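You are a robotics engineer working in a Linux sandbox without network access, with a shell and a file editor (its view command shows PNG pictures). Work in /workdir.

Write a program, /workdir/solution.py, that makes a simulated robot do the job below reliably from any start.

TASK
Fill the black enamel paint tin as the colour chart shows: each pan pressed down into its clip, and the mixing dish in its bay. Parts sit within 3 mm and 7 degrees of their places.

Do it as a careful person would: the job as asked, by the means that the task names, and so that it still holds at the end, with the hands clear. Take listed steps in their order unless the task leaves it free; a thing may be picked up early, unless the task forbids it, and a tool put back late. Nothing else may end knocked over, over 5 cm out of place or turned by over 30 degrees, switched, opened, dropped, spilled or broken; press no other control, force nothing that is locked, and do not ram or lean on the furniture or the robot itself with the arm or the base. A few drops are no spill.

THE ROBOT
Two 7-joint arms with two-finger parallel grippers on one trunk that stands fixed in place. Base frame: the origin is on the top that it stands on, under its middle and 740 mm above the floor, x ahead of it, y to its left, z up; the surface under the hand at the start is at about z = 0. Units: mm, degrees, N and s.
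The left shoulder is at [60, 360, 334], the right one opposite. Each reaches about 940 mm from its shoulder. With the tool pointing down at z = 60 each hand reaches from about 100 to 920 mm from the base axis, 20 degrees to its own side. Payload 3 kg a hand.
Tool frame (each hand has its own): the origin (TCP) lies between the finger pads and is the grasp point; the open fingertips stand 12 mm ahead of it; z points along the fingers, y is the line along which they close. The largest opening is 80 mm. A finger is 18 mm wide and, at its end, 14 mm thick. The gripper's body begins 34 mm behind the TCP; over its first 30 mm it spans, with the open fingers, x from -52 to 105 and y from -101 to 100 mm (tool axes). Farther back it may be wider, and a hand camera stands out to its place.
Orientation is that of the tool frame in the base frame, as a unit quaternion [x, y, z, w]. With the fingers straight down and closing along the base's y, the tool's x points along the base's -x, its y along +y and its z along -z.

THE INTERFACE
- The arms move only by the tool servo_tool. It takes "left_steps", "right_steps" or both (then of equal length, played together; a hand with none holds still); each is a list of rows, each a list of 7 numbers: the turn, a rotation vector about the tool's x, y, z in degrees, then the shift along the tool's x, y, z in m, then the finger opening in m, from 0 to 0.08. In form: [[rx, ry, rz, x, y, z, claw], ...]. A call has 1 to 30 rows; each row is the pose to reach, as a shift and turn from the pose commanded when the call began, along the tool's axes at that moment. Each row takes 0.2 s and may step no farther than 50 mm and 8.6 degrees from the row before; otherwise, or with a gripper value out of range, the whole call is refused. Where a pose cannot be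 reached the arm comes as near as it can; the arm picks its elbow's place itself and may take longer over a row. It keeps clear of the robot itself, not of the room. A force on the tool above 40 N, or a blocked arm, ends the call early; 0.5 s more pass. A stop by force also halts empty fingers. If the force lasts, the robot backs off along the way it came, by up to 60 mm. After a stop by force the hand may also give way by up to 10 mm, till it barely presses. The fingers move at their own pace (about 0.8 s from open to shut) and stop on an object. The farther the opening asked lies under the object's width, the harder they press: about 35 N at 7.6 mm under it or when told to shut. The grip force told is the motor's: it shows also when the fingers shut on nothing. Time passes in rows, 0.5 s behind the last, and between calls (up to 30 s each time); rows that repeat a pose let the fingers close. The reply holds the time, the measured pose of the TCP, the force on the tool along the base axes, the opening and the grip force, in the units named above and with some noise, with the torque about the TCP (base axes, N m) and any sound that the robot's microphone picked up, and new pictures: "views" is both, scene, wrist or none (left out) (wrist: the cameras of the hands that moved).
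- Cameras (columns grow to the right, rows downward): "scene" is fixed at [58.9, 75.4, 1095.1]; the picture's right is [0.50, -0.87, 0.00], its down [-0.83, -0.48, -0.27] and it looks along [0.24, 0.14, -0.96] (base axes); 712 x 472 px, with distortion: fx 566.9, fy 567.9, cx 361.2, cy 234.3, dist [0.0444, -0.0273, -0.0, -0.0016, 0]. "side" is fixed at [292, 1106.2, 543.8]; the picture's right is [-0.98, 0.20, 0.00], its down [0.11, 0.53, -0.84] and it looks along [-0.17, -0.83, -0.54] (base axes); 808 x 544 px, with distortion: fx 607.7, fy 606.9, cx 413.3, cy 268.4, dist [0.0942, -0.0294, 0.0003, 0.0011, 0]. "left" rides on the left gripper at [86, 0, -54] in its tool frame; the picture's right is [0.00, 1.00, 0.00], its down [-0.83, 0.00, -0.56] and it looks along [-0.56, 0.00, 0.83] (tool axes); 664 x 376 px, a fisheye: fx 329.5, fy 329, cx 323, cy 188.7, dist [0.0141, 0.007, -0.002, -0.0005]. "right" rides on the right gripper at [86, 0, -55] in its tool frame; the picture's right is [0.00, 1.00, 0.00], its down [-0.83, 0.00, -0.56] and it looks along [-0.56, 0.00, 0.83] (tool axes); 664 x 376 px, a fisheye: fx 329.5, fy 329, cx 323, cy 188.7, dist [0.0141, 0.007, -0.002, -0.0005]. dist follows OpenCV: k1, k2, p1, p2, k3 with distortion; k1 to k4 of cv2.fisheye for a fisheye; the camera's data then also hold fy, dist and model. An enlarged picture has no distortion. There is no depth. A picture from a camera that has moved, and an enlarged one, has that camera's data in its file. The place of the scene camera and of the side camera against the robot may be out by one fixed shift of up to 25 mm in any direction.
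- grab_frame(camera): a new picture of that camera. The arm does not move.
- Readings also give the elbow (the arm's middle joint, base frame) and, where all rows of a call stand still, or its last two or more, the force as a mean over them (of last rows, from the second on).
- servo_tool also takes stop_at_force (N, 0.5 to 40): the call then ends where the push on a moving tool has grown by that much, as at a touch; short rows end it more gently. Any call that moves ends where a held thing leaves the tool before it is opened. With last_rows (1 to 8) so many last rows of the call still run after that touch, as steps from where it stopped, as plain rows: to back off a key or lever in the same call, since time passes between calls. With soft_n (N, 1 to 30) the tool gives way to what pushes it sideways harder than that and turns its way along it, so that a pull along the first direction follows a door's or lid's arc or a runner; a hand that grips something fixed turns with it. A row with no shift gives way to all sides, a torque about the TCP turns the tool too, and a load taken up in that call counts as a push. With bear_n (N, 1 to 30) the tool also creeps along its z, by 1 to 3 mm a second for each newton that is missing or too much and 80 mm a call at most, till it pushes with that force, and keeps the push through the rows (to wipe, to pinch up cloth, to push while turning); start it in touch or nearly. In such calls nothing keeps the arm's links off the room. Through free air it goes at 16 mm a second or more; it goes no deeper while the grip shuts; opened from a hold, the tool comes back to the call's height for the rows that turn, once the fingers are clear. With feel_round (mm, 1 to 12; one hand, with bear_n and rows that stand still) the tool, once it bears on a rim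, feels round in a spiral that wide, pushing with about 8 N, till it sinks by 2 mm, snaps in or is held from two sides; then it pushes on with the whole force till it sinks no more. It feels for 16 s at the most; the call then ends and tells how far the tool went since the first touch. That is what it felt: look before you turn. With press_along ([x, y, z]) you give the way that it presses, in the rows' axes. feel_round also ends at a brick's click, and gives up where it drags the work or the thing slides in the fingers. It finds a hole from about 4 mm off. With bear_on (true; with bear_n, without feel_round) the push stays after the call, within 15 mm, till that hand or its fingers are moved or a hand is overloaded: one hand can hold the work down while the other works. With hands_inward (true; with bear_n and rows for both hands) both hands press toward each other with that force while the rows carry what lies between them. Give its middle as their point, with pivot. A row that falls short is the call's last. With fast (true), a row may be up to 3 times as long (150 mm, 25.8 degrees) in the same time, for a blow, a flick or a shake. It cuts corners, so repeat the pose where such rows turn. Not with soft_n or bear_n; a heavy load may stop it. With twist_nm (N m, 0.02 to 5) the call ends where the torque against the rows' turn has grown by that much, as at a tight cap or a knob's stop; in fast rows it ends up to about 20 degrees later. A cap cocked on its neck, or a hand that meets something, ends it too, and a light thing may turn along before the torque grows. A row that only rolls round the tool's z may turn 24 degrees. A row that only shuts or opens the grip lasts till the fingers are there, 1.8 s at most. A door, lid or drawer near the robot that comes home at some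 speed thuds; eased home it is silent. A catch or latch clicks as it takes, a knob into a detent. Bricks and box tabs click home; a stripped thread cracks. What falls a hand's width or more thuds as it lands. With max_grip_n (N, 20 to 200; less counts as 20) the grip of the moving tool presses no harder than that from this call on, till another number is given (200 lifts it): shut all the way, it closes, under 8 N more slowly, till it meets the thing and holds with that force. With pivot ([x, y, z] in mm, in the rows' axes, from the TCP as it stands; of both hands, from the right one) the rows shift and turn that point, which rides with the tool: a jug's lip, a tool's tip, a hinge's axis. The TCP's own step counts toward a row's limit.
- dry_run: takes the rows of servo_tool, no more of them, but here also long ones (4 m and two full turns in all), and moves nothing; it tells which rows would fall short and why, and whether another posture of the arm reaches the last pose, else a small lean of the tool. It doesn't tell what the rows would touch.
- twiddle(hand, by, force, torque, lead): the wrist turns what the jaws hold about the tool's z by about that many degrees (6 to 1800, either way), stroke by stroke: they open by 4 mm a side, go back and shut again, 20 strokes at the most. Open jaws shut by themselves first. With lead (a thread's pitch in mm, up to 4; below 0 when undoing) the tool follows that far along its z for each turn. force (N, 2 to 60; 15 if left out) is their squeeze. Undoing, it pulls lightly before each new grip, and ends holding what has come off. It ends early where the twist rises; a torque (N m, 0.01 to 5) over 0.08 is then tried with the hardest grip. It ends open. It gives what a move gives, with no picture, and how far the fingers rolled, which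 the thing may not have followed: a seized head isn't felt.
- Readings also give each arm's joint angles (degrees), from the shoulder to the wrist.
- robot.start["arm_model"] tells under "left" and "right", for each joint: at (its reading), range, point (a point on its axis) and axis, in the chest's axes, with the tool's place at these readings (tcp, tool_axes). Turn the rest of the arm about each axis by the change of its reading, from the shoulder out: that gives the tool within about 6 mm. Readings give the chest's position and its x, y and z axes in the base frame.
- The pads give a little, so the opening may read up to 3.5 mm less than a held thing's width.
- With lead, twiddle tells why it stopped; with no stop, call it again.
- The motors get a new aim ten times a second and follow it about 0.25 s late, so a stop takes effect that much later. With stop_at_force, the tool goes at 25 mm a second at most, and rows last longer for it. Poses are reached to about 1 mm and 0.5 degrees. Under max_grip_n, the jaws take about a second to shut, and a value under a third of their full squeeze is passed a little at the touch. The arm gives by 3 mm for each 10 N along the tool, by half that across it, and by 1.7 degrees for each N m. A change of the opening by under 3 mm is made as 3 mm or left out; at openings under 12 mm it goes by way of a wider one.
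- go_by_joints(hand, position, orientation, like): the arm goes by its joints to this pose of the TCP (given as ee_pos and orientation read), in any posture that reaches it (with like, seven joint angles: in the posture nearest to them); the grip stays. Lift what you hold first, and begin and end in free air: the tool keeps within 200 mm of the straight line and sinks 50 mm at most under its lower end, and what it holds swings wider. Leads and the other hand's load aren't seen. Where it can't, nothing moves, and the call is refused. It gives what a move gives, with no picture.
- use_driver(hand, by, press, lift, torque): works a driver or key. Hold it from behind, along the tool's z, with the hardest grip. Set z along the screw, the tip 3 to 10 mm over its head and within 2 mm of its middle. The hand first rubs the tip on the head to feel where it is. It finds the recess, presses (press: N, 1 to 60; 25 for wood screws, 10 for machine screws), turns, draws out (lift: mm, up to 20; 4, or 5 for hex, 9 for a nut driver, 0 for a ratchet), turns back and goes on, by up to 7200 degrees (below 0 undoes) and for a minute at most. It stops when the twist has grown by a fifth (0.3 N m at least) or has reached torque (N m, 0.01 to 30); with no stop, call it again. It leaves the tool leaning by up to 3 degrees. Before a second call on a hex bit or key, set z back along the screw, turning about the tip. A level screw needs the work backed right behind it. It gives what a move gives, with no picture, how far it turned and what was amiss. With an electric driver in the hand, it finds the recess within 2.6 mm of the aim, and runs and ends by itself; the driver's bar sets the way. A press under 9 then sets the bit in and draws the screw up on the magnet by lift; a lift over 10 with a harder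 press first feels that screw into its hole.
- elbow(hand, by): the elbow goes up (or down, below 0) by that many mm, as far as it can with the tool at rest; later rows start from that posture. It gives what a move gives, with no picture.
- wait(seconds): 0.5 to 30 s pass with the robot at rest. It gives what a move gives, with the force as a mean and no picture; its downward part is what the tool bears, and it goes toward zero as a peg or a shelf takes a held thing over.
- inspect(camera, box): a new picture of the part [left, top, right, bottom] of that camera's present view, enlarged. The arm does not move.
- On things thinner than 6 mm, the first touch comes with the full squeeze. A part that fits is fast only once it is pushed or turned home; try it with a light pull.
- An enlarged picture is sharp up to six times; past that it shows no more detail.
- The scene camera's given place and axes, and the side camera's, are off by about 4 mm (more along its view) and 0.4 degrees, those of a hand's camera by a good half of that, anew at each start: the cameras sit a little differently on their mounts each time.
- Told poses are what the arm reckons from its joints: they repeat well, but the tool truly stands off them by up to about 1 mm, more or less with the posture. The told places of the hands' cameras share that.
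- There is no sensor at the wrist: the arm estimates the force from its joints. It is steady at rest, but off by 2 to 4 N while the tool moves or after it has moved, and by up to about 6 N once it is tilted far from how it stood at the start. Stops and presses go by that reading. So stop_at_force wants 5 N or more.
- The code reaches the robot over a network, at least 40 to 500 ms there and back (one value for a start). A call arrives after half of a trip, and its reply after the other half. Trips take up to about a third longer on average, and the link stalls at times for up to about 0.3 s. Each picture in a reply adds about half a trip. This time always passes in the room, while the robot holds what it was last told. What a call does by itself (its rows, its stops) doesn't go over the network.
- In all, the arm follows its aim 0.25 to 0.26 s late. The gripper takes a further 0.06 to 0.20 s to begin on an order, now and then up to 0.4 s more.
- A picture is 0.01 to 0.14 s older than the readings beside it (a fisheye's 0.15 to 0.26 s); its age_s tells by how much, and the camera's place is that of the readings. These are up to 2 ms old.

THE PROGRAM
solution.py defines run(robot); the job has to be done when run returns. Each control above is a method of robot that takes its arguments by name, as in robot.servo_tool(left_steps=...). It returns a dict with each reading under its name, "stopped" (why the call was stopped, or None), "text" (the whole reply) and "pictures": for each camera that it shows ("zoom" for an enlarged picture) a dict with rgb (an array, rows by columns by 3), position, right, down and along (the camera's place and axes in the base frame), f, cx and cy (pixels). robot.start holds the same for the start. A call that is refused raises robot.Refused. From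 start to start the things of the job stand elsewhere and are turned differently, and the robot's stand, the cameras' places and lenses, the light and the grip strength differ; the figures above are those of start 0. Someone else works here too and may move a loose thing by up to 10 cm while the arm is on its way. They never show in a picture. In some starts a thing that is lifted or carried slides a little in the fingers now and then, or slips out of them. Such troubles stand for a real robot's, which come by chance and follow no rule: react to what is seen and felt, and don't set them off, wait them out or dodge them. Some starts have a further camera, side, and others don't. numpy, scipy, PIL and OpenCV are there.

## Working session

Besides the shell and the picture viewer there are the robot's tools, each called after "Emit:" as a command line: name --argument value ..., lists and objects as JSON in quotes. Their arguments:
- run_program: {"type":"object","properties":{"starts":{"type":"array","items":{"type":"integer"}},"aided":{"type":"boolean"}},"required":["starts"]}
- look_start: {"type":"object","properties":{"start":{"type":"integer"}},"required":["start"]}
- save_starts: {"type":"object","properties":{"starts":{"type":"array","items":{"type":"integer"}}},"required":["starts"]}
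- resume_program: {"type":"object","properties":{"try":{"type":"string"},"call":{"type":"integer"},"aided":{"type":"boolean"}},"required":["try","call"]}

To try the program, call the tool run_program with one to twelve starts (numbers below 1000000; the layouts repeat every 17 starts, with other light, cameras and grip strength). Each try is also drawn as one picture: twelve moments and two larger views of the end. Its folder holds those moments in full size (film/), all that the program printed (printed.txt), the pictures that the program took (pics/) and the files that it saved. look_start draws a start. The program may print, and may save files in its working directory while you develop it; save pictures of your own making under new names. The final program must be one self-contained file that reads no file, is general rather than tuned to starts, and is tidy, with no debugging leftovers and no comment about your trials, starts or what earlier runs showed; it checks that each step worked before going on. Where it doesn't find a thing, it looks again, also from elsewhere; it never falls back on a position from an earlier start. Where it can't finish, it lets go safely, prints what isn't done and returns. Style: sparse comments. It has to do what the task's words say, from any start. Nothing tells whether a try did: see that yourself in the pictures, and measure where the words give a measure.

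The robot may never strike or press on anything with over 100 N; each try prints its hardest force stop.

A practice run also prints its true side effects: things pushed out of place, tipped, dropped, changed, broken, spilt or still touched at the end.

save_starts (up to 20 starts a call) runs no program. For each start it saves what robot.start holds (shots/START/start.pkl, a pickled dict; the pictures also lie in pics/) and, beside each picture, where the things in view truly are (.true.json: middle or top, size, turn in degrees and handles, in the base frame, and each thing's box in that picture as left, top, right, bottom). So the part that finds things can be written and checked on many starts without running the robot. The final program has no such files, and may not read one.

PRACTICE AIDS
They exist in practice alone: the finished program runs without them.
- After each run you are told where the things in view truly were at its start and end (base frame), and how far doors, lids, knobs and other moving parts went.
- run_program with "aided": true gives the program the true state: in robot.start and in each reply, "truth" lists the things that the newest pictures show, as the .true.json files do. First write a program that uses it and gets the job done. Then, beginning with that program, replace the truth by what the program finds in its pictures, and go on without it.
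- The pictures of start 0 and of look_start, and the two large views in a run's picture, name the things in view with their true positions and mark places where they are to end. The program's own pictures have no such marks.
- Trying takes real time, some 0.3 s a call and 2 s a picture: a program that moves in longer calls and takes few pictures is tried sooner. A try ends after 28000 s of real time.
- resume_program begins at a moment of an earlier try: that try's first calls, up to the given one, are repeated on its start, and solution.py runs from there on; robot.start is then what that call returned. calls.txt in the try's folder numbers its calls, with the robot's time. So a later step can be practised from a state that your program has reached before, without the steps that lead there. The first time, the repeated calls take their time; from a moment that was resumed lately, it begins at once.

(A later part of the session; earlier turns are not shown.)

```bash
cd /workdir && cat src/80_plan.py
```

```text
# ---------------------------------------------------------------- choosing grasps

DEPTH, SHALLOW = 5.2, 3.0
# A part held by its sides has to be let go this far above its place, as the fingers then meet the tin's rim.
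DROP = 4.5
PAD = sheet(np.array([0, 0, 2.7]), (18, 19), 0.5, turn('x', 90)).reshape(-1, 3)
LENGTHWISE, ACROSS, ANY_WAY = (0, 180), (90, 270), (0, 90, 180, 270)
ASKEW = tuple(spin + skew for spin in LENGTHWISE for skew in (-15, 15, 45, 60, 75, 105, 120, 135))
EASY, LEANING = (0, 10), (0, 10, -10, 20, -20, 30, 40, 50)


@dataclass(frozen=True)
class Grasp:
    """Spin 0 and 180 close along the part's length; the shift is toward the hand's back; depth 0 is a touch on top."""
    spin: float
    lean: float
    shift: float = 0.0
    depth: float = DEPTH

    def tool(self, part, pose):
        yaw = yaw_of(pose.R) + self.spin
        R = pointing_down(yaw, self.lean)
        pad = PAD @ R.T
        low = pad[:, 2].min()
        middle = pad[pad[:, 2] <= low + max(self.depth, 0.3)].mean(0) * [1, 1, 0]
        height = part.size[2] - self.depth - low
        return Pose(pose.centre - middle + height * UP + turn('z', yaw)[:, 0] * self.shift, R)

    def opening(self, part):
        return part.span(self.spin) + 4 if self.depth else 0

    def cost(self):
        skew = wrap(self.spin, 90) if self.depth else 0
        return (self.lean / 12) ** 2 + np.sqrt(3 * abs(self.shift)) + (6 + (skew / 15) ** 2 if skew else 0)


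@dataclass(frozen=True)
class Rake:
    """The lower finger of the wide open, rolled hand stands behind a pan, to push it along a heading."""
    heading: float
    skew: float
    lean: float
    roll: float
    shift: float = 0.0

    def tool(self, part, pose):
        side, way = np.sign(self.roll), turn('z', self.heading)[:, 0]
        yaw = self.heading + self.skew + 90 * side
        R = pointing_down(yaw, self.lean, self.roll)
        pad = (PAD + [0, 40 * side, 0]) @ R.T
        behind = np.abs(way @ pose.R) @ part.size / 2 + 5
        tip = pose.centre - way * behind + 6.5 * UP + turn('z', yaw)[:, 0] * self.shift
        return Pose(tip - pad[pad[:, 2] < pad[:, 2].min() + 0.3].mean(0), R)

    def opening(self, part):
        return 80

    def cost(self):
        return 8 + (self.lean / 15) ** 2 + (self.skew / 15) ** 2


def rakes(way):
    heading = np.degrees(np.arctan2(way[1], way[0]))
    return [Rake(heading, *option) for option in product(range(-45, 46, 15), (0, 30, 45, 50), (-20, -12, 12, 20))]


def grasps(spins, leans, shifts=(0,), depth=DEPTH):
    return [Grasp(*option, depth) for option in product(spins, leans, shifts)]


def hover(tool):
    return tool.moved(12 * UP - 30 * tool.R[:, 2])


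@dataclass
class Reach:
    cost: float
    choice: object
    posture: np.ndarray


def by_cost(reaches):
    return sorted(reaches, key=lambda reach: reach.cost)


class Planner:
    def __init__(self, bench):
        self.bench, self.room = bench, bench.room
        self.failures = []

    def follow(self, hand, tools, q, opening, ignore):
        """Follows the poses from the given postures; gives the new ones and their two clearances."""
        near, ok = hand.arm.solve(np.array([t.centre for t in tools]), np.array([t.R for t in tools]), q, 25, 0.3)
        gap, spare = self.room.clearance(hand.arm, near, opening, ignore=ignore, other=PARK)
        return near, np.where(ok & (np.abs(near - q).max(1) < 35), gap, -1), spare

    def reaches(self, hand, tools, opening, ignore):
        """The postures from which the hand can come down to each pose, best first."""
        room, hovers = self.room, [hover(tool) for tool in tools]
        fit = np.flatnonzero((room.hand_gaps(tools, opening, ignore) > 0) & (room.hand_gaps(hovers, opening, ignore) > 0))
        if not len(fit):
            return []
        q, index = hand.arm.postures([tools[k].centre for k in fit], [tools[k].R for k in fit])
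        index, gap, strain = fit[index], np.full(len(q), 30.0), hand.arm.strain(q)
        for poses in (tools, [tool.moved(12 * UP) for tool in tools], hovers):
            q, index, gap, strain = (values[gap > 0] for values in (q, index, gap, strain))
            if not len(q):
                return []
            q, here, spare = self.follow(hand, [poses[k] for k in index], q, opening, ignore)
            gap = np.minimum(gap, here)
        failed = [sum(name == hand.name and norm(tools[k].centre - old.centre) < 10
                      and norm((tools[k].R - old.R).ravel()) < 0.4 for name, old in self.failures) for k in index]
        cost = (np.maximum(strain, hand.arm.strain(q)) + 14 * np.exp(-gap / 2) + np.abs(q - hand.joints).max(1) / 60
                - spare.clip(max=0) / 2 + 15 * np.array(failed) ** 2)
        return by_cost(Reach(cost[k], index[k], q[k]) for k in np.flatnonzero(gap > 0)
                       if not room.was_refused(hand.arm, q[k]))

    def picks(self, hand, part, options, pose=None):
        """The same for grasps of a part, where it lies or in another pose."""
        found = []
        for opening in {grasp.opening(part) for grasp in options}:
            alike = [grasp for grasp in options if grasp.opening(part) == opening]
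            tools = [grasp.tool(part, pose or part.pose) for grasp in alike]
            found += [Reach(reach.cost + alike[reach.choice].cost(), alike[reach.choice], reach.posture)
                      for reach in self.reaches(hand, tools, opening, (part,))]
        return by_cost(found)

    def direct(self, hand, part, index, leans, shifts=(0,), pose=None):
        """Picks after which the same grasp can put the part in its place: by its ends, if there is room for that."""
        place, options = self.bench.place(index), grasps(LENGTHWISE, leans, shifts)
        tools = [grasp.tool(part, place) for grasp in grasps(LENGTHWISE, LEANING)]
        if self.room.hand_gaps(tools, part.span(0) + 5, ('tin',)).max() < 1.5:
            place, options = place.moved(DROP * UP), grasps(ACROSS, leans, shifts, SHALLOW)
        picks = self.picks(hand, part, options, pose)
        if not picks:
            return []
        ends = self.reaches(hand, [grasp.tool(part, place) for grasp in options], options[0].opening(part) + 1, ('tin',))
        costs = {(options[end.choice].lean, options[end.choice].shift): end.cost for end in ends[::-1]}
        return by_cost(Reach(pick.cost + costs[key], pick.choice, pick.posture) for pick in picks
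                       if (key := (pick.choice.lean, pick.choice.shift)) in costs)

    def free(self, part, centres):
        """How far each place on the bench is from everything but the part itself."""
        points = centres * [1, 1, 0] + 6 * UP
        gaps = [solid.distance(points) for key, solids in self.room.solids.items() if key is not part for solid in solids]
        return np.min(gaps + [self.bench.clutter.distance(points)], 0)

    def landings(self, part, near):
        """Open places amid the work to put a part down, the nearest first."""
        spots = sheet(np.array([300, 150, 0.0]), (360, 800), 20).reshape(-1, 3)
        spots = spots[self.bench.is_inside(spots) & (self.free(part, spots) > part.size[1] / 2 + 22)]
        while len(spots):
            spot = spots[np.argmin(norm(spots - near) - 2 * self.free(part, spots).clip(max=70))]
            spots = spots[norm(spots - spot) > 70]
            yield spot

    def staged(self, hand, part, index, grasp, limit):
        """A pose to put the part down in with this grasp, from which it can go straight to its place."""
        for spot in islice(self.landings(part, (part.pose.centre + self.bench.place(index).centre) / 2), 12):
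            poses = [Pose(spot, turn('z', yaw)) for yaw in range(0, 360, 45)]
            reaches = self.reaches(hand, [grasp.tool(part, pose) for pose in poses], grasp.opening(part) + 1, (part,))
            good = list(dict.fromkeys(reach.choice for reach in reaches if reach.cost < limit))
            for choice, taker in product(good[:3], self.bench.hands.values()):
                picks = self.direct(taker, part, index, LEANING, pose=poses[choice])
                if picks and picks[0].cost < limit + 5:
                    return poses[choice]
        return None

    def pulls(self, part):
        """Straight ways over the bench to where the part can be grasped, the shortest first."""
        edge = part.pose(sheet(np.zeros(3), part.size[:2], part.size[0] / 4).reshape(-1, 3))
        now = self.free(part, edge).min()
        for distance in (15, 30, 50, 75, 105):
            found = []
            for way in (turn('z', yaw)[:, 0] * distance for yaw in range(0, 360, 30)):
                gaps = self.free(part, edge + np.linspace(0.1, 1, 10)[:, None, None] * way).min(1)
                if gaps.min() > min(now - 0.5, 3) and self.bench.is_inside(part.pose.centre + way, 25):
                    found += [Reach(picks[0].cost, way, None) for hand in self.bench.hands.values()
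                              if (picks := self.picks(hand, part, grasps(ANY_WAY, LEANING), part.pose.moved(way)))]
            yield from (pull.choice for pull in by_cost(found)[:3] if pull.cost < 20)

    def any_picks(self, hand, part):
        """Every way to take a part up, also askew or off its middle."""
        leans = (*LEANING, 55)
        if part.colour is None:
            return self.picks(hand, part, grasps(LENGTHWISE, leans) + grasps(ACROSS, leans, range(-36, 37, 12)))
        return self.picks(hand, part, grasps(ANY_WAY, leans, (0, -4, 4)) + grasps(ASKEW, (0, 20, 40, 50, 55), (0, 4)))

    def slide(self, hands, part, limit):
        """A hand, its ways to press on a pan's top or to stand behind it, and the way to move the pan."""
        presses = {hand: self.picks(hand, part, grasps(range(0, 360, 15), (0, 20, -20, 40), depth=0)) for hand in hands}
        for way in self.pulls(part):
            for hand in hands:
                picks = by_cost(presses[hand][:20] + self.picks(hand, part, rakes(way))[:20])
                if found := [pick for pick in picks if pick.cost < limit and self.can_draw(hand, part, pick, way)]:
                    return hand, found, way
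        return None

    def can_draw(self, hand, part, pick, way):
        tool, q = pick.choice.tool(part, part.pose), pick.posture[None]
        stops = [tool.moved(way * share) for share in np.linspace(0, 1 + 5 / norm(way), int(norm(way) / 10) + 2)]
        for stop in stops + [hover(stops[-1])]:
            q, gap, _ = self.follow(hand, [stop], q, pick.choice.opening(part), (part,))
            if gap[0] <= 0:
                return False
        return True
```

```bash
cd /workdir && cat src/90_job.py
```

```text
# ---------------------------------------------------------------- the job

NAMES = 'lemon orange scarlet rose violet cobalt sky teal lime forest ochre sienna maroon grey black white dish'.split()
NUDGES = [(0, 0), (0, 0), (0.9, 0), (-0.9, 0), (0, 1.2), (0, -1.2), (1.8, 0), (-1.8, 0)]


class Job:
    def __init__(self, robot):
        self.bench = Bench(robot)
        self.planner = Planner(self.bench)
        self.attempt = None
        self.tries, self.jammed = Counter(), set()

    def approach(self, hand, reaches):
        self.bench.use(hand)
        for reach in reaches[:6]:
            if not self.bench.room.was_refused(hand.arm, reach.posture) and hand.travel(reach.posture):
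                return reach.choice
        raise Trouble('there is no way to get there')

    def has_room(self, hand, tool, opening, ignore):
        gaps = self.bench.room.hand_gaps([tool, tool.moved(12 * UP)], opening, (ignore,))
        return gaps.min() > -0.3 and hand.reaches(tool)

    def come_down(self, hand, part, picks):
        """Goes over a part, measures it and gives the tool's pose for the grasp."""
        opening = picks[0].choice.opening(part)
        hand.grip(opening)
        self.attempt = (hand.name, picks[0].choice.tool(part, part.pose))
        grasp = self.approach(hand, [pick for pick in picks if pick.choice.opening(part) == opening])
        self.attempt = (hand.name, grasp.tool(part, part.pose))
        self.bench.sight(hand, part)
        for shift in (0, 1.5, -1.5):
            tool = replace(grasp, shift=grasp.shift + shift).tool(part, part.pose)
            if self.has_room(hand, tool, opening, part):
                hand.move(tool.moved(12 * UP), hold=1)
                return tool
        raise Trouble('there is no room for the fingers')

    def pick(self, hand, part, picks):
        tool, span = self.come_down(hand, part, picks), part.span(picks[0].choice.spin)
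        hand.move(tool, 2, hold=1, stop_at_force=7)
        log('there', (hand.tool.centre - tool.centre).round(2))
        if norm(hand.tool.centre - tool.centre) > 1.5:
            raise Trouble('the hand did not get to the part')
        hand.grip(max(span - 8, 0) if span < norm(part.size[:2]) else 10)
        if not hand.holds() or hand.width > span + 1.5:
            hand.grip(span + 4)
            raise Trouble('the fingers did not close on the part')
        hand.part, hand.held, hand.span = part, tool.inverse() @ part.pose, span
        hand.skin = self.bench.held_skins(hand, [0])[0]
        self.bench.loose.remove(part)
        self.bench.refresh()
        self.lift(hand, tool)

    def lift(self, hand, tool):
        hand.back_off(tool.moved(14 * UP), 4)
        hand.move(hover(tool))
        if hand.part and not hand.holds():
            raise Trouble('the part was lost')

    def carry(self, hand, poses, ignore=()):
        """Takes the held part over one of the poses and tells which."""
        tools = [pose @ hand.held.inverse() for pose in poses]
        choice = self.approach(hand, self.planner.reaches(hand, tools, hand.span + 5, ignore))
        self.attempt = (hand.name, tools[choice])
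        if not hand.holds():
            raise Trouble('the part was lost')
        return choice

    def release(self, hand):
        """Eases off any push, lets go and lifts the fingers clear."""
        rest = Pose(hand.aim.centre * [1, 1, 0] + hand.tool.centre[2] * UP, hand.aim.R)
        if rest.centre[2] > hand.aim.centre[2] + 1:
            hand.back_off(rest, 3)
        hand.grip(hand.span + 5)
        part, hand.part, pose = hand.part, None, hand.tool @ hand.held
        part.pose = Pose(pose.centre, turn('z', yaw_of(pose.R)))
        self.bench.loose.append(part)
        self.bench.refresh()
        hand.back_off(rest.moved(12 * UP), 4)
        return rest

    def insert(self, hand, index):
        bench, part = self.bench, hand.part
        across, slid = hand.span == part.size[0], False
        poses = [bench.place(index).moved(DROP * across * UP, spin) for spin in LENGTHWISE]
        spin = LENGTHWISE[self.carry(hand, poses, ('tin',))]
        for count, nudge in enumerate(NUDGES):
            sag, likeness = bench.sight_held(hand)
            slid |= abs(sag) > 0.6
            if count and likeness < 0.6:
                break
            bench.sight_tin(hand, index)
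            seat = bench.place(index)
            tool = seat.moved(seat.R[:, :2] @ nudge, spin) @ hand.held.inverse()
            if not self.has_room(hand, tool.moved(DROP * across * UP), hand.span, 'tin'):
                raise Trouble('the place is out of reach')
            height = self.lower(hand, tool, (8,) if across or index == BAY else (8, 26))
            if height < (DROP + 0.7 if across else 2 if index == BAY else 3.3):
                rest = self.release(hand)
                if slid or across or not -1.2 < height < 0.6:
                    self.press(hand, part, index, 0 if across else 16)
                bench.fill(index, part)
                return self.lift(hand, tool.moved((rest.centre[2] - tool.centre[2]) * UP))
            self.lift(hand, tool.moved(3 * UP))
        raise Trouble('the part does not go in')

    def lower(self, hand, tool, forces):
        """Takes the held part down into its place, pushes it home and tells how far above it stays."""
        hand.move(tool.moved(17 * UP), hold=2)
        for force in forces:
            hand.glide(tool.moved(-0.45 * force * UP), 1.2 if force < 10 else 0.8, stop_at_force=force)
            height = hand.tool.centre[2] - tool.centre[2]
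            log('seat', force, (hand.tool.centre - tool.centre).round(2))
            if not hand.holds():
                raise Trouble('the part was lost')
            if height > 8.5:
                raise Trouble('something lies in the place')
            if height > 4.6:
                break
        return height

    def press(self, hand, part, index, opening):
        """Presses a part home with the fingertips, and feels whether it is down."""
        self.jammed.add(index)
        hand.grip(opening)
        if hand.holds():
            hand.grip(45)
            raise Trouble('the part stands up between the fingers')
        pad = PAD @ hand.aim.R.T
        tip = pad[pad[:, 2] < pad[:, 2].min() + 0.6].mean(0)
        touch = Pose(self.bench.place(index)(part.size[2] * UP) - [*tip[:2], pad[:, 2].min()], hand.aim.R)
        hand.move(touch.moved(7 * UP), 4)
        for force in (12,) if index == BAY else (24, 33):
            hand.glide(touch.moved(-0.5 * force * UP), 0.8, stop_at_force=force)
            height = hand.tool.centre[2] - touch.centre[2]
            log('press', force, (hand.tool.centre - touch.centre).round(2))
            if height < 0.75:
                break
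        hand.back_off(touch.moved(7 * UP), 4)
        if not -2.5 < height < 0.75:
            raise Trouble('the part is not down in its place')

    def set_down(self, hand, poses):
        part, askew = hand.part, hand.span == norm(hand.part.size[:2])
        tool = poses[self.carry(hand, poses)] @ hand.held.inverse()
        if not hand.reaches(tool):
            raise Trouble('the spot is out of reach')
        hand.move(tool.moved(26 * UP))
        hand.glide(tool.moved(-5 * UP), 1.5, stop_at_force=6)
        if hand.tool.centre[2] - tool.centre[2] > TRAY + 4.5:
            raise Trouble('something is in the way')
        rest = self.release(hand)
        part.pose.centre[2] = TRAY * (part.pose.centre[2] > TRAY - 1.5)
        self.lift(hand, rest)
        if askew:
            self.bench.look_about(part.pose.centre)

    def slide(self, hand, part, picks, way):
        """Moves a pan out of a tight spot, under the shut fingertips or ahead of one finger."""
        tool, raking = self.come_down(hand, part, picks), isinstance(picks[0].choice, Rake)
        if raking:
            hand.move(tool, 2, stop_at_force=7)
            hand.glide(tool.moved(way * (1 + 5 / norm(way))), 3, stop_at_force=8)
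            hand.back_off(hand.aim.moved(-2 * way / norm(way)))
        elif hand.glide(tool.moved(-4 * UP), 1, stop_at_force=5):
            hand.move(Pose(tool.centre * [1, 1, 0] + (hand.tool.centre[2] - 2) * UP, tool.R), 1)
            hand.move(hand.aim.moved(way), 2, hold=2)
        else:
            raise Trouble('the pan was not under the fingers')
        part.pose = part.pose.moved(way)
        self.bench.refresh()
        self.lift(hand, hand.aim)
        if raking:
            self.bench.look_about(part.pose.centre)

    def press_home(self, hands, index, part):
        """Finishes a part that already lies in its place."""
        if index in self.jammed or not self.bench.is_at(part, index, 3):
            return False
        options = grasps(LENGTHWISE if index == BAY else ANY_WAY, LEANING, depth=0)
        opening, place = 16 * (index == BAY), self.bench.place(index)
        for hand in hands:
            if reaches := self.planner.reaches(hand, [grasp.tool(part, place) for grasp in options], opening, ('tin', part)):
                log('== press', index, hand.name)
                self.tries[index] += 1
                hand.grip(opening)
                tool = options[self.approach(hand, reaches)].tool(part, place)
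                hand.move(tool.moved(14 * UP))
                self.press(hand, part, index, opening)
                self.bench.fill(index, part)
                self.lift(hand, tool)
                return True
        return False

    def fit_directly(self, hands, parts, limit, leans, shifts=(0,)):
        for hand, (index, part) in product(hands, parts.items()):
            picks = [] if self.bench.in_tin(part) else self.planner.direct(hand, part, index, leans, shifts)
            if picks and picks[0].cost < limit:
                log('== direct', index, hand.name, picks[0].choice, round(picks[0].cost), part.pose.centre.round(1))
                self.tries[index] += 1
                self.jammed.discard(index)
                self.pick(hand, part, picks)
                self.insert(hand, index)
                return True
        return False

    def bring_out(self, hands, index, part, limit):
        """Moves a part to where it is easier to take."""
        found = [(picks, hand) for hand in hands if (picks := self.planner.any_picks(hand, part))]
        for picks, hand in sorted(found, key=lambda pair: pair[0][0].cost):
            grasp = picks[0].choice
            if picks[0].cost < limit and (pose := self.planner.staged(hand, part, index, grasp, min(limit, 60))):
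                log('== stage', index, hand.name, grasp, round(picks[0].cost), part.pose.centre.round(1), pose.centre)
                self.tries[index] += 1
                self.pick(hand, part, [pick for pick in picks if pick.choice.lean == grasp.lean])
                self.set_down(hand, [pose, pose.moved(spin=180)])
                return True
        if index == BAY or self.bench.in_tin(part) or any(picks[0].cost < 20 for picks, _ in found):
            return False
        if plan := self.planner.slide(hands, part, limit + 5):
            hand, picks, way = plan
            log('== slide', index, hand.name, picks[0].choice, round(picks[0].cost), part.pose.centre.round(1), way)
            self.tries[index] += 1
            self.slide(hand, part, picks, way)
        return bool(plan)

    def advance(self, parts):
        """Does the easiest thing that brings one of the parts on; tells whether there was any."""
        hands = sorted(self.bench.hands.values(), key=lambda hand: hand is not self.bench.hand)
        return (any(self.press_home(hands, *item) for item in parts.items())
                or self.fit_directly(hands, parts, 20, EASY) or self.fit_directly(hands, parts, 26, LEANING)
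                or any(self.fit_directly(hands, parts, limit + 12, LEANING, (0, -3, 3))
                       or any(self.bring_out(hands, *item, limit) for item in parts.items())
                       for limit in (25, 45, 80, 130)))

    def recover(self):
        """Lifts the hand, looks at where it was and puts down what it still holds."""
        bench, hand = self.bench, self.bench.hand
        spot, lost = hand.tool.centre, hand.part and not hand.holds()
        if lost:
            hand.part = None
        if spot[2] < 48:
            hand.back_off(hand.tool.moved(14 * UP), 4)
            hand.glide(hover(hand.aim.moved(-6 * UP)))
        if bench.room.clutter:
            bench.look_about(spot)
        if lost:
            bench.search(spot)
        elif hand.part:
            landings = list(islice(self.planner.landings(hand.part, bench.aside(spot, 100)), 5))
            self.set_down(hand, [Pose(landing, turn('z', yaw)) for landing in landings for yaw in range(0, 360, 45)])

    def step(self):
        """Does the next thing: strays in the tin first, the dish last. Tells whether there was any."""
        bench, groups = self.bench, [{}, {}, {}]
        for index, part in bench.wanted().items() if bench.room.clutter else ():
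            if self.tries[index] < 10:
                groups[0 if bench.in_tin(part) else 2 if index == BAY else 1][index] = part
        return any(self.advance(group) for group in groups if group)

    def rethink(self, attempt):
        """Looks again for whatever is missing or could not be reached."""
        bench = self.bench
        if not bench.room.clutter:
            return bench.survey(40 * attempt)
        for part in bench.wanted().values():
            bench.look_about(part.pose.centre)
        bench.search(bench.tin.centre)
        bench.room.refused.clear()

    def work(self):
        """Goes on till the tin is seen to be right or nothing more helps; gives the places still in doubt."""
        bench, idle, checks, troubles, troubled = self.bench, 0, 0, 0, False
        while troubles < 25:
            try:
                if troubled:
                    self.recover()
                    troubled = False
                if self.step():
                    continue
                if len(bench.filled) < len(PLACES) and idle < 4:
                    idle += 1
                    self.rethink(idle - 1)
                    continue
                faults, checks = bench.check(), checks + 1
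                if not faults or checks > 2:
                    return faults
                bench.filled -= faults
                self.jammed -= faults
                bench.look_about(bench.tin.centre)
            except Trouble as trouble:
                log('TROUBLE', trouble)
                self.planner.failures += [self.attempt] * bool(self.attempt)
                self.attempt, troubled, troubles = None, True, troubles + 1
        return set()

    def let_go(self):
        """Lowers whatever a hand still holds till it touches, and takes both hands away."""
        for hand in self.bench.hands.values():
            with suppress(Trouble):
                if hand.part and hand.holds():
                    for _ in range(12):
                        if hand.glide(hand.aim.moved(-50 * UP), 2, stop_at_force=6):
                            break
                    self.lift(hand, self.release(hand))
        for hand in self.bench.hands.values():
            with suppress(Trouble):
                hand.park()


def run(robot):
    job = Job(robot)
    try:
        doubtful = job.work()
    finally:
        job.let_go()
    missing = [name for index, name in enumerate(NAMES) if index not in job.bench.filled]
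    if missing:
        print('Not in the tin:', ', '.join(missing))
    if doubtful:
        print('Put in, but not seen as the chart shows:', ', '.join(NAMES[index] for index in sorted(doubtful)))
    if not missing and not doubtful:
        print('The tin is filled as the chart shows.')
```

```bash
cd /workdir && cat src/00_head.py src/10_body.py src/20_room.py src/30_camera.py
```

```text
"""Fills the paint tin as the colour chart shows. Units: mm, degrees, N; all places in the base frame."""
from collections import Counter
from contextlib import suppress
from copy import copy
from dataclasses import dataclass, replace
from itertools import islice, product

import cv2
import numpy as np
from scipy import fft, ndimage
from scipy.optimize import linear_sum_assignment
from scipy.spatial import ConvexHull
from scipy.spatial.transform import Rotation

UP = np.array([0.0, 0.0, 1.0])


def turn(axis, angle):
    return Rotation.from_euler(axis, angle, degrees=True).as_matrix()


def pointing_down(yaw, lean=0.0, roll=0.0):
    """Tool axes that close along yaw + 90; a positive lean lifts the hand's camera."""
    return turn('z', yaw) @ np.diag([-1.0, 1.0, -1.0]) @ turn('y', lean) @ turn('x', roll)


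def yaw_of(R):
    return np.degrees(np.arctan2(R[1, 0], R[0, 0]))


def wrap(angle, period=360.0):
    return (angle + period / 2) % period - period / 2


def norm(v):
    return np.linalg.norm(v, axis=-1)


# ---------------------------------------------------------------- the robot's shape and reach

def beads(a, b, radius, gap=0.8):
    a, b = np.array(a, float), np.array(b, float)
    count = int(np.ceil(norm(b - a) / (gap * radius))) + 1
    return [[*p, radius] for p in np.linspace(a, b, count)]


# Links 1 to 6 as capsules, with the arm stretched straight up from its foot.
LINKS = [
    (1, (0, 0, 170), (0, 0, 250), 58), (1, (0, -20, 270), (0, -72, 333), 57),
    (2, (0, 20, 333), (0, 72, 333), 57), (2, (0, 45, 385), (0, 0, 445), 56), (2, (0, 0, 490), (0, 0, 490), 57),
    (3, (0, 0, 535), (0, 0, 575), 57), (3, (40, 30, 612), (82, 56, 649), 55),
    (4, (82, -56, 649), (40, -30, 688), 55), (4, (0, 0, 725), (0, 0, 765), 56),
    (5, (0, 0, 800), (0, 25, 835), 54), (5, (0, 65, 875), (0, 92, 985), 36), (5, (0, 40, 1033), (0, 82, 1033), 48),
    (6, (0, 0, 1033), (-45, 0, 1033), 47), (6, (-88, 0, 995), (-88, 0, 1045), 47)]
HAND = np.array(
    beads((0, 0, -165), (0, 0, -135), 45) + beads((0, -62, -128), (0, 62, -128), 33)
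    + beads((0, -72, -92), (0, 72, -92), 29) + beads((0, -80, -68), (0, 80, -68), 23)
    + beads((0, -85, -52), (0, 85, -52), 18) + beads((-10, -93, -43), (-10, 93, -43), 9, 2.5)
    + beads((10, -93, -43), (10, 93, -43), 9, 2.5) + [[0, y, -108, 18] for y in (-88, 88)]
    + [[-45, y, z, 8] for y in (-8, 8) for z in (-55, -68, -80)]
    + beads((40, 0, -95), (72, 0, -80), 9) + [[92, 0, -69, 21]])
FINGER = np.array(
    [[x, y, z, 1] for x, z in ((-8.2, 11.2), (0, 11.2), (8.2, 11.2), (-8.2, 3), (8.2, 3), (-8.2, -6), (8.2, -6))
     for y in (1, 7.5, 14)] + [[x, 14, -13, 6] for x in (-4, 4)] + [[0, 17, -27, 11]], float)


def hand_balls(opening):
    finger = FINGER + [0, opening / 2, 0, 0]
    return np.concatenate([HAND, finger, finger * [1, -1, 1, 1]])


def hand_corners(opening):
    """The points of a hand that the arms' own control keeps off the arms' bases."""
    body = [(93.1, 10.5, -51.6), (105.7, 10.1, -70.1), (-48.8, 14.5, -46.5), (-47.5, 16, -94)]
    paired = [(13.9, 92.3, -38.6), (13.9, 97.6, -60.8), (28.4, 79.5, -125.4)]
    fingers = [(x, opening / 2 + y, z) for x, thick, z in ((7.5, 12.9, 9.1), (7.3, 16.3, -7.2)) for y in (0, thick)]
    return np.array([(x, y * share, z) for x, y, z in body for share in (-1, 0, 1)]
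                    + [(x * side, y * share, z) for x, y, z in paired for side in (-1, 1) for share in (-1, 0, 1)]
                    + [(x * side, y * share, z) for x, y, z in fingers for side in (-1, 1) for share in (-1, 1)])


class Solid:
    """A box with rounded upright edges."""

    def __init__(self, centre, size, R=np.eye(3), rounding=0.0, margin=0.0):
        self.centre, self.half, self.R = np.array(centre, float), np.array(size) / 2, R
        self.rounding, self.margin = rounding, margin

    def distance(self, points):
        d = np.abs((points - self.centre) @ self.R) - self.half + [self.rounding, self.rounding, 0]
        flat = norm(np.maximum(d[..., :2], 0)) + np.minimum(d[..., :2].max(-1), 0) - self.rounding
        outside = np.hypot(np.maximum(flat, 0), np.maximum(d[..., 2], 0))
        return outside + np.minimum(np.maximum(flat, d[..., 2]), 0) - self.margin

    def blocks(self, eye, points):
        """Whether the box stands between the eye and each point."""
        start, way = (eye - self.centre) @ self.R, (points - eye) @ self.R + 1e-9
        one, other = (-self.half - start) / way, (self.half - start) / way
        return np.minimum(one, other).max(-1).clip(0) < np.maximum(one, other).min(-1).clip(max=1)


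class Arm:
    def __init__(self, name, model, chest):
        self.name = name
        self.low, self.high = np.array(model['range'], float).T
        self.points = np.array(model['point']) + chest
        self.axes = np.array(model['axis']) / norm(np.array(model['axis']))[:, None]
        self.tcp = np.array(model['tcp']) + chest
        self.tool_axes = Rotation.from_matrix(np.array(model['tool_axes']).T).as_matrix()
        R, t = self.frames(-np.array([model['at']], float))
        self.tcp, self.tool_axes = R[7][0] @ self.tcp + t[7][0], R[7][0] @ self.tool_axes
        self.points = np.array([R[i][0] @ self.points[i] + t[i][0] for i in range(7)])
        self.axes = np.array([R[i][0] @ self.axes[i] for i in range(7)])
        self.foot = self.points[0] * [1, 1, 0]
        self.sense = np.sign(self.axes[0, 2])
        balls = [(link, ball) for link, a, b, radius in LINKS for ball in beads(a, b, radius)]
        self.link = np.array([link for link, _ in balls])
        self.body = np.array([ball for _, ball in balls]) * [1, self.sense, 1, 1] + [*self.foot, 0]

    def frames(self, q):
        R, t = [np.tile(np.eye(3), (len(q), 1, 1))], [np.zeros((len(q), 3))]
        for i in range(7):
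            step = Rotation.from_rotvec(np.radians(q[:, i, None]) * self.axes[i]).as_matrix()
            t.append(t[-1] + np.einsum('nij,nj->ni', R[-1], self.points[i] - step @ self.points[i]))
            R.append(R[-1] @ step)
        return R, t

    def tool(self, q):
        R, t = self.frames(np.atleast_2d(q))
        return R[7] @ self.tcp + t[7], R[7] @ self.tool_axes

    def balls(self, q):
        R, t = self.frames(q)
        return np.stack([R[link] @ ball[:3] + t[link] for link, ball in zip(self.link, self.body)], 1)

    def slack(self, q):
        return np.minimum(q - self.low, self.high - q)

    def solve(self, place, axes, q, rounds=60, ease=1.0):
        """Damped inverse kinematics for a batch of poses, easing the joints off their limits."""
        q = np.clip(np.array(q, float), self.low + 2, self.high - 2)
        for k in range(rounds + 1):
            R, t = self.frames(q)
            tcp = R[7] @ self.tcp + t[7]
            twist = Rotation.from_matrix(axes @ (R[7] @ self.tool_axes).transpose(0, 2, 1)).as_rotvec()
            error = np.concatenate([place - tcp, 250 * twist], 1)
            if k == rounds:
                return q, (norm(error) < 0.5) & (self.slack(q).min(1) > 1.9)
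            about = np.stack([R[i] @ self.axes[i] for i in range(7)], 1)
            through = np.stack([R[i] @ self.points[i] + t[i] for i in range(7)], 1)
            J = np.radians(np.concatenate([np.cross(about, tcp[:, None] - through), 250 * about], 2))
            away = np.exp((self.low - q) / 7) - np.exp((q - self.high) / 7)
            push = 6 * ease * away * (k < rounds - 8)
            weighted = J / (1 + 30 * away ** 2)[..., None]
            system = J.transpose(0, 2, 1) @ weighted + 0.03 * np.eye(6)
            error -= np.einsum('nji,nj->ni', J, push)
            step = (weighted @ np.linalg.solve(system, error[..., None]))[..., 0] + push
            step *= np.minimum(1, 15 / (np.abs(step).max(1, keepdims=True) + 1e-9))
            q = np.clip(q + step, self.low + 2, self.high - 2)

    def postures(self, place, axes):
        """Joint solutions from several elbow swings; gives them with the index of their pose."""
        place, axes = np.array(place, float), np.array(axes)
        wrist = place - 200 * axes[:, :, 2] - self.foot
        bearing = self.sense * np.degrees(np.arctan2(wrist[:, 1], wrist[:, 0]))
        seeds = []
        for swing in (0, 45, -45, 85, -85):
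            q = np.tile([swing, 15 + abs(swing) / 5, -swing, 140, swing, 35, 0.0], (len(place), 1))
            q[:, 0] = wrap(q[:, 0] + bearing)
            tool = self.tool(q)[1]
            left = Rotation.from_matrix(tool.transpose(0, 2, 1) @ axes).as_quat()
            roll = np.degrees(2 * np.arctan2(left[:, 2], left[:, 3])) * np.sign(self.axes[6] @ self.tool_axes[:, 2])
            middle = (self.low[6] + self.high[6]) / 2
            q[:, 6] = middle + wrap(roll - middle)
            seeds.append(q)
        index = np.tile(np.arange(len(place)), len(seeds))
        q, ok = self.solve(place[index], axes[index], np.concatenate(seeds))
        return q[ok], index[ok]

    def strain(self, q):
        near_limit = (40 * np.exp(-self.slack(q) / 5)).sum(1)
        stretched = 30 * np.exp((27 - q[:, 3]) / 8)
        return near_limit + stretched + (q[:, 2] / 45) ** 2 + (q[:, 4] / 38) ** 2


def fixtures(arms):
    """The camera post, the arms' feet, and the bounds of the workplace ahead and to the right."""
    solids = [Solid((0, 0, 28), (94, 94, 56), rounding=47), Solid((0, 0, 70), (72, 72, 36), rounding=30),
              Solid((-12, 0, 96), (160, 52, 22)), Solid((-85, 0, 540), (50, 50, 900), turn('y', -11), 25),
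              Solid((1185, 0, 500), (1000, 4000, 3000)), Solid((0, -1100, 500), (4000, 1000, 3000))]
    for arm in arms:
        solids += [Solid(arm.foot + [0, 0, 20], (144, 144, 40), rounding=72),
                   Solid(arm.foot + [0, 0, 70], (130, 130, 140), rounding=65),
                   Solid(arm.foot + [-65, 0, 50], (170, 150, 100), rounding=40),
                   Solid(arm.foot + [-55, 0, 7], (200, 190, 14), rounding=25)]
    return solids


# ---------------------------------------------------------------- obstacles and ways round them

class Room:
    """What the arms must keep clear of."""

    def __init__(self, arms):
        self.arms = arms
        self.solids = {'fixtures': fixtures(arms.values())}
        self.bases = [Solid(arm.foot + [x, -y * np.sign(arm.foot[1]), 38.2 + tall / 2], (172.6, 172.6, tall),
                            rounding=86.3, margin=10.8)
                      for arm in arms.values() for x, y, tall in ((5.3, 6.2, 116.3), (-68.9, 2.1, 75))]
        self.joints, self.refused = {}, []
        self.clutter = None

    def gaps(self, centres, radius, ignore=()):
        """The least distance to any thing for each row of balls, up to 30 mm."""
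        points, size = centres.reshape(-1, 3), np.tile(radius + 2 * (radius > 5), len(centres))
        gap = np.minimum(points[:, 2] - size - 0.5, 30)
        low = np.flatnonzero(points[:, 2] - size < 60)
        for key, solids in self.solids.items():
            for solid in () if key in ignore else solids:
                reach = np.abs(solid.R) @ solid.half + solid.margin + 30
                near = low if solid.centre[2] + reach[2] < 60 else np.arange(len(points))
                near = near[(np.abs(points[near] - solid.centre) < reach + size[near, None]).all(1)]
                gap[near] = np.minimum(gap[near], solid.distance(points[near]) - size[near])
        if self.clutter is not None:
            gap = np.minimum(gap, self.clutter.distance(points) - size)
        return gap.reshape(len(centres), -1).min(1)

    def leeway(self, place, axes, opening):
        """How much nearer to the arms' bases their control would let a hand come, for each pose."""
        corners = place[:, None] + hand_corners(opening) @ axes.transpose(0, 2, 1)
        return np.min([base.distance(corners).min(1) for base in self.bases], 0)

    def hand_gaps(self, tools, opening, ignore=()):
        balls = hand_balls(opening)
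        place, axes = np.array([tool.centre for tool in tools]), np.array([tool.R for tool in tools])
        things = self.gaps(place[:, None] + balls[:, :3] @ axes.transpose(0, 2, 1), balls[:, 3], ignore)
        return np.minimum(things, self.leeway(place, axes, opening))

    def clearance(self, arm, q, opening, load=None, ignore=(), other=None):
        """For each posture, the least distance to anything, and that to the robot beyond what its control likes."""
        place, axes = arm.tool(q)
        hand = hand_balls(opening) if load is None else np.concatenate([hand_balls(opening), load])
        body, leeway = arm.balls(q), self.leeway(place, axes, opening)
        centres = np.concatenate([body, place[:, None] + hand[:, :3] @ axes.transpose(0, 2, 1)], 1)
        radius = np.concatenate([arm.body[:, 3], hand[:, 3]])
        link = np.concatenate([arm.link, np.full(len(hand), 7)])

        def between(part, balls, girth):
            part = part & (radius > 5)
            mine = centres[:, part]
            square = (mine ** 2).sum(2)[..., None] + (balls ** 2).sum(2)[:, None] - 2 * mine @ balls.transpose(0, 2, 1)
            return (np.sqrt(np.maximum(square, 0)) - radius[part, None] - girth).min((1, 2))

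        mate = self.mate(arm)
        at = np.array([self.joints[mate.name] if other is None else other], float)
        place, axes = mate.tool(at)
        theirs = np.concatenate([mate.balls(at)[0], place + HAND[:, :3] @ axes[0].T, place])
        trunk, forearm = arm.link <= 2, (arm.link > 2) & (arm.body[:, 2] < 950)
        own = np.array([between(link >= 5, body[:, trunk], arm.body[trunk, 3]),
                        between(link == 7, body[:, trunk], arm.body[trunk, 3]),
                        between(link == 7, body[:, forearm], arm.body[forearm, 3]),
                        between(link > 0, theirs[None], np.r_[mate.body[:, 3], HAND[:, 3], 55])]).T
        things = np.minimum(self.gaps(centres[:, link > 2], radius[link > 2], ignore), leeway)
        return np.minimum(things, (own - [8, 15, 0, 16]).min(1)), (own - [22, 48, 20, 55]).min(1)

    def shadowed(self, arm, q, lines):
        """Whether the robot or the chart stands in a line of sight, for each posture."""
        mate = self.mate(arm)
        gap = np.min([solid.distance(lines) for key in ('fixtures', 'chart') for solid in self.solids.get(key, ())], 0)
        for who, balls in ((arm, arm.balls(q)), (mate, mate.balls(np.array([self.joints[mate.name]])))):
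            gap = np.minimum(gap, (norm(lines[:, :, None] - balls[:, None]) - who.body[:, 3]).min(2))
        return gap.min(1) < 6

    def robot_balls(self):
        balls = beads((0, 0, 30), (0, 0, 90), 52) + beads((-10, 0, 130), (-90, 0, 550), 30) + [[45, 0, 96, 32]]
        for name, arm in self.arms.items():
            balls += beads(arm.foot + 40 * UP, arm.foot + 100 * UP, 70)
            balls += np.c_[arm.balls(self.joints[name][None])[0], arm.body[:, 3] + 4].tolist()
        return np.array(balls)

    def was_refused(self, arm, q):
        return any(name == arm.name and np.abs(q - old).max() < 12 for name, old in self.refused)

    def mate(self, arm):
        return self.arms['left' if arm.name == 'right' else 'right']

    def route(self, arm, start, goal, opening, load=None, ignore=()):
        """Postures to pass from start to goal: level and low if that is clear, else higher, else searched for."""
        def gaps(q):
            return np.array(self.clearance(arm, q, opening, load, ignore))

        ends = np.array([start, goal])
        end_gaps, end_places = gaps(ends), arm.tool(ends)[0]

        def clear(path):
            q = np.concatenate([np.linspace(a, b, int(np.abs(b - a).max() / 1.5) + 2) for a, b in zip(path, path[1:])])
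            away = norm(arm.tool(q)[0][:, None] - end_places)
            return (gaps(q) > np.minimum(9, (np.minimum(end_gaps, 9)[:, None] - 1.5 + away / 12).min(2))).all()

        share = np.linspace(0, 1, int(np.abs(goal - start).max() / 50) + 2)
        even = start + share[:, None] * (goal - start)
        place, axes = arm.tool(even)
        place[:, 2] = np.interp(share, [0, 1], end_places[:, 2])
        for lift in (0, 30, 70, 130, 220):
            q, ok = arm.solve(place + lift * UP, axes, even, 25, 0.3)
            inner = list(np.where(ok[:, None], q, even)[slice(1, -1) if lift == 0 else slice(None)])
            if clear([start, *inner, goal]):
                path = [start, *inner, goal]
                return path[1:] if load is not None and lift == 0 else shorten(path, clear)[1:]
        path = search(arm, start, goal, clear)
        return path and shorten(path, clear)[1:]


def shorten(path, clear):
    short, i = [path[0]], 0
    while i < len(path) - 1:
        i = next((j for j in range(len(path) - 1, i + 1, -1) if clear([path[i], path[j]])), i + 1)
        short.append(path[i])
    return short


def search(arm, start, goal, clear):
    """Grows a tree of postures from each end until they meet."""
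    rng = np.random.default_rng(1)
    weight = np.array([1, 1, 0.7, 0.8, 0.4, 0.4, 0.25])
    trees = [[[start]], [[goal]]]

    def grow(tree, aim, reach):
        branch = min(tree, key=lambda b: norm((b[-1] - aim) * weight))
        share = min(1, reach / (norm((aim - branch[-1]) * weight) + 1e-6))
        step = branch[-1] + share * (aim - branch[-1])
        if not clear([branch[-1], step]):
            return None
        tree.append(branch + [step])
        return tree[-1]

    for k in range(700):
        mine, theirs = trees[k % 2], trees[1 - k % 2]
        aim = start + rng.random() * (goal - start) + rng.normal(size=7) * rng.uniform(8, 45)
        branch = grow(mine, np.clip(aim, arm.low + 4, arm.high - 4), rng.uniform(5, 30))
        while branch and (joined := grow(theirs, branch[-1], 25)):
            if np.allclose(joined[-1], branch[-1]):
                path = branch + joined[-2::-1]
                return path[::-1] if k % 2 else path
    return None


# ---------------------------------------------------------------- pictures

class View:
    """A picture with its camera."""

    def __init__(self, picture, shift=0.0):
        self.rgb = np.asarray(picture['rgb'])
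        self.origin = np.array(picture['position'], float) + shift
        self.axes = np.array([picture['right'], picture['down'], picture['along']], float).T
        self.focal = np.array([picture['f'], picture.get('fy', picture['f'])])
        self.middle = np.array([picture['cx'], picture['cy']])
        self.fisheye = picture['dist'] if picture.get('model') == 'fisheye' else None
        self.size = np.array(self.rgb.shape[1::-1])
        self.hidden = np.zeros(self.rgb.shape[:2], np.uint8)
        self.level = max(np.percentile(self.rgb[::4, ::4], 85), 60.0)

    def pixels(self, points):
        local = (np.asarray(points) - self.origin) @ self.axes
        if self.fisheye is None:
            return local[..., :2] / np.maximum(local[..., 2:], 1e-3) * self.focal + self.middle
        off = norm(local[..., :2]) + 1e-9
        angle = np.minimum(np.arctan2(off, local[..., 2]), 1.4)
        angle = angle * np.polyval([*self.fisheye[::-1], 1], angle ** 2)
        return local[..., :2] * (angle / off)[..., None] * self.focal + self.middle

    def hide(self, balls):
        """Masks what the balls cover."""
        ring = np.linspace(0, 2 * np.pi, 14)[:, None]
        for ball in balls:
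            sight = ball[:3] - self.origin
            if sight @ self.axes[:, 2] > ball[3]:
                across = np.linalg.svd(sight[None])[2][1:] * ball[3]
                outline = self.pixels(ball[:3] + np.cos(ring) * across[0] + np.sin(ring) * across[1])
                cv2.fillPoly(self.hidden, [np.clip(outline, -9999, 9999).astype(np.int32)], 1)

    def sees(self, points):
        at = np.round(self.pixels(points)).clip(-1, self.size).astype(int)
        inside = ((at >= 2) & (at < self.size - 2)).all(-1)
        at = at * inside[..., None]
        return inside & (self.hidden[at[..., 1], at[..., 0]] == 0)

    def sample(self, points, image=None):
        at = self.pixels(points).astype(np.float32)
        image = self.rgb if image is None else image
        return cv2.remap(image, at[..., 0], at[..., 1], cv2.INTER_LINEAR, borderMode=cv2.BORDER_REPLICATE)

    def slide(self, points, height):
        """Where the lines of sight to points meet a level."""
        sight = points - self.origin
        return self.origin + sight * (height - self.origin[2]) / sight[..., 2:]


def sheet(centre, size, pitch, R=np.eye(3)):
    """A grid of points in the x-y plane of a frame."""
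    u, v = (np.arange(-side / 2, side / 2 + 1e-6, pitch) for side in size)
    return centre + u[None, :, None] * R[:, 0] + v[:, None, None] * R[:, 1]
```

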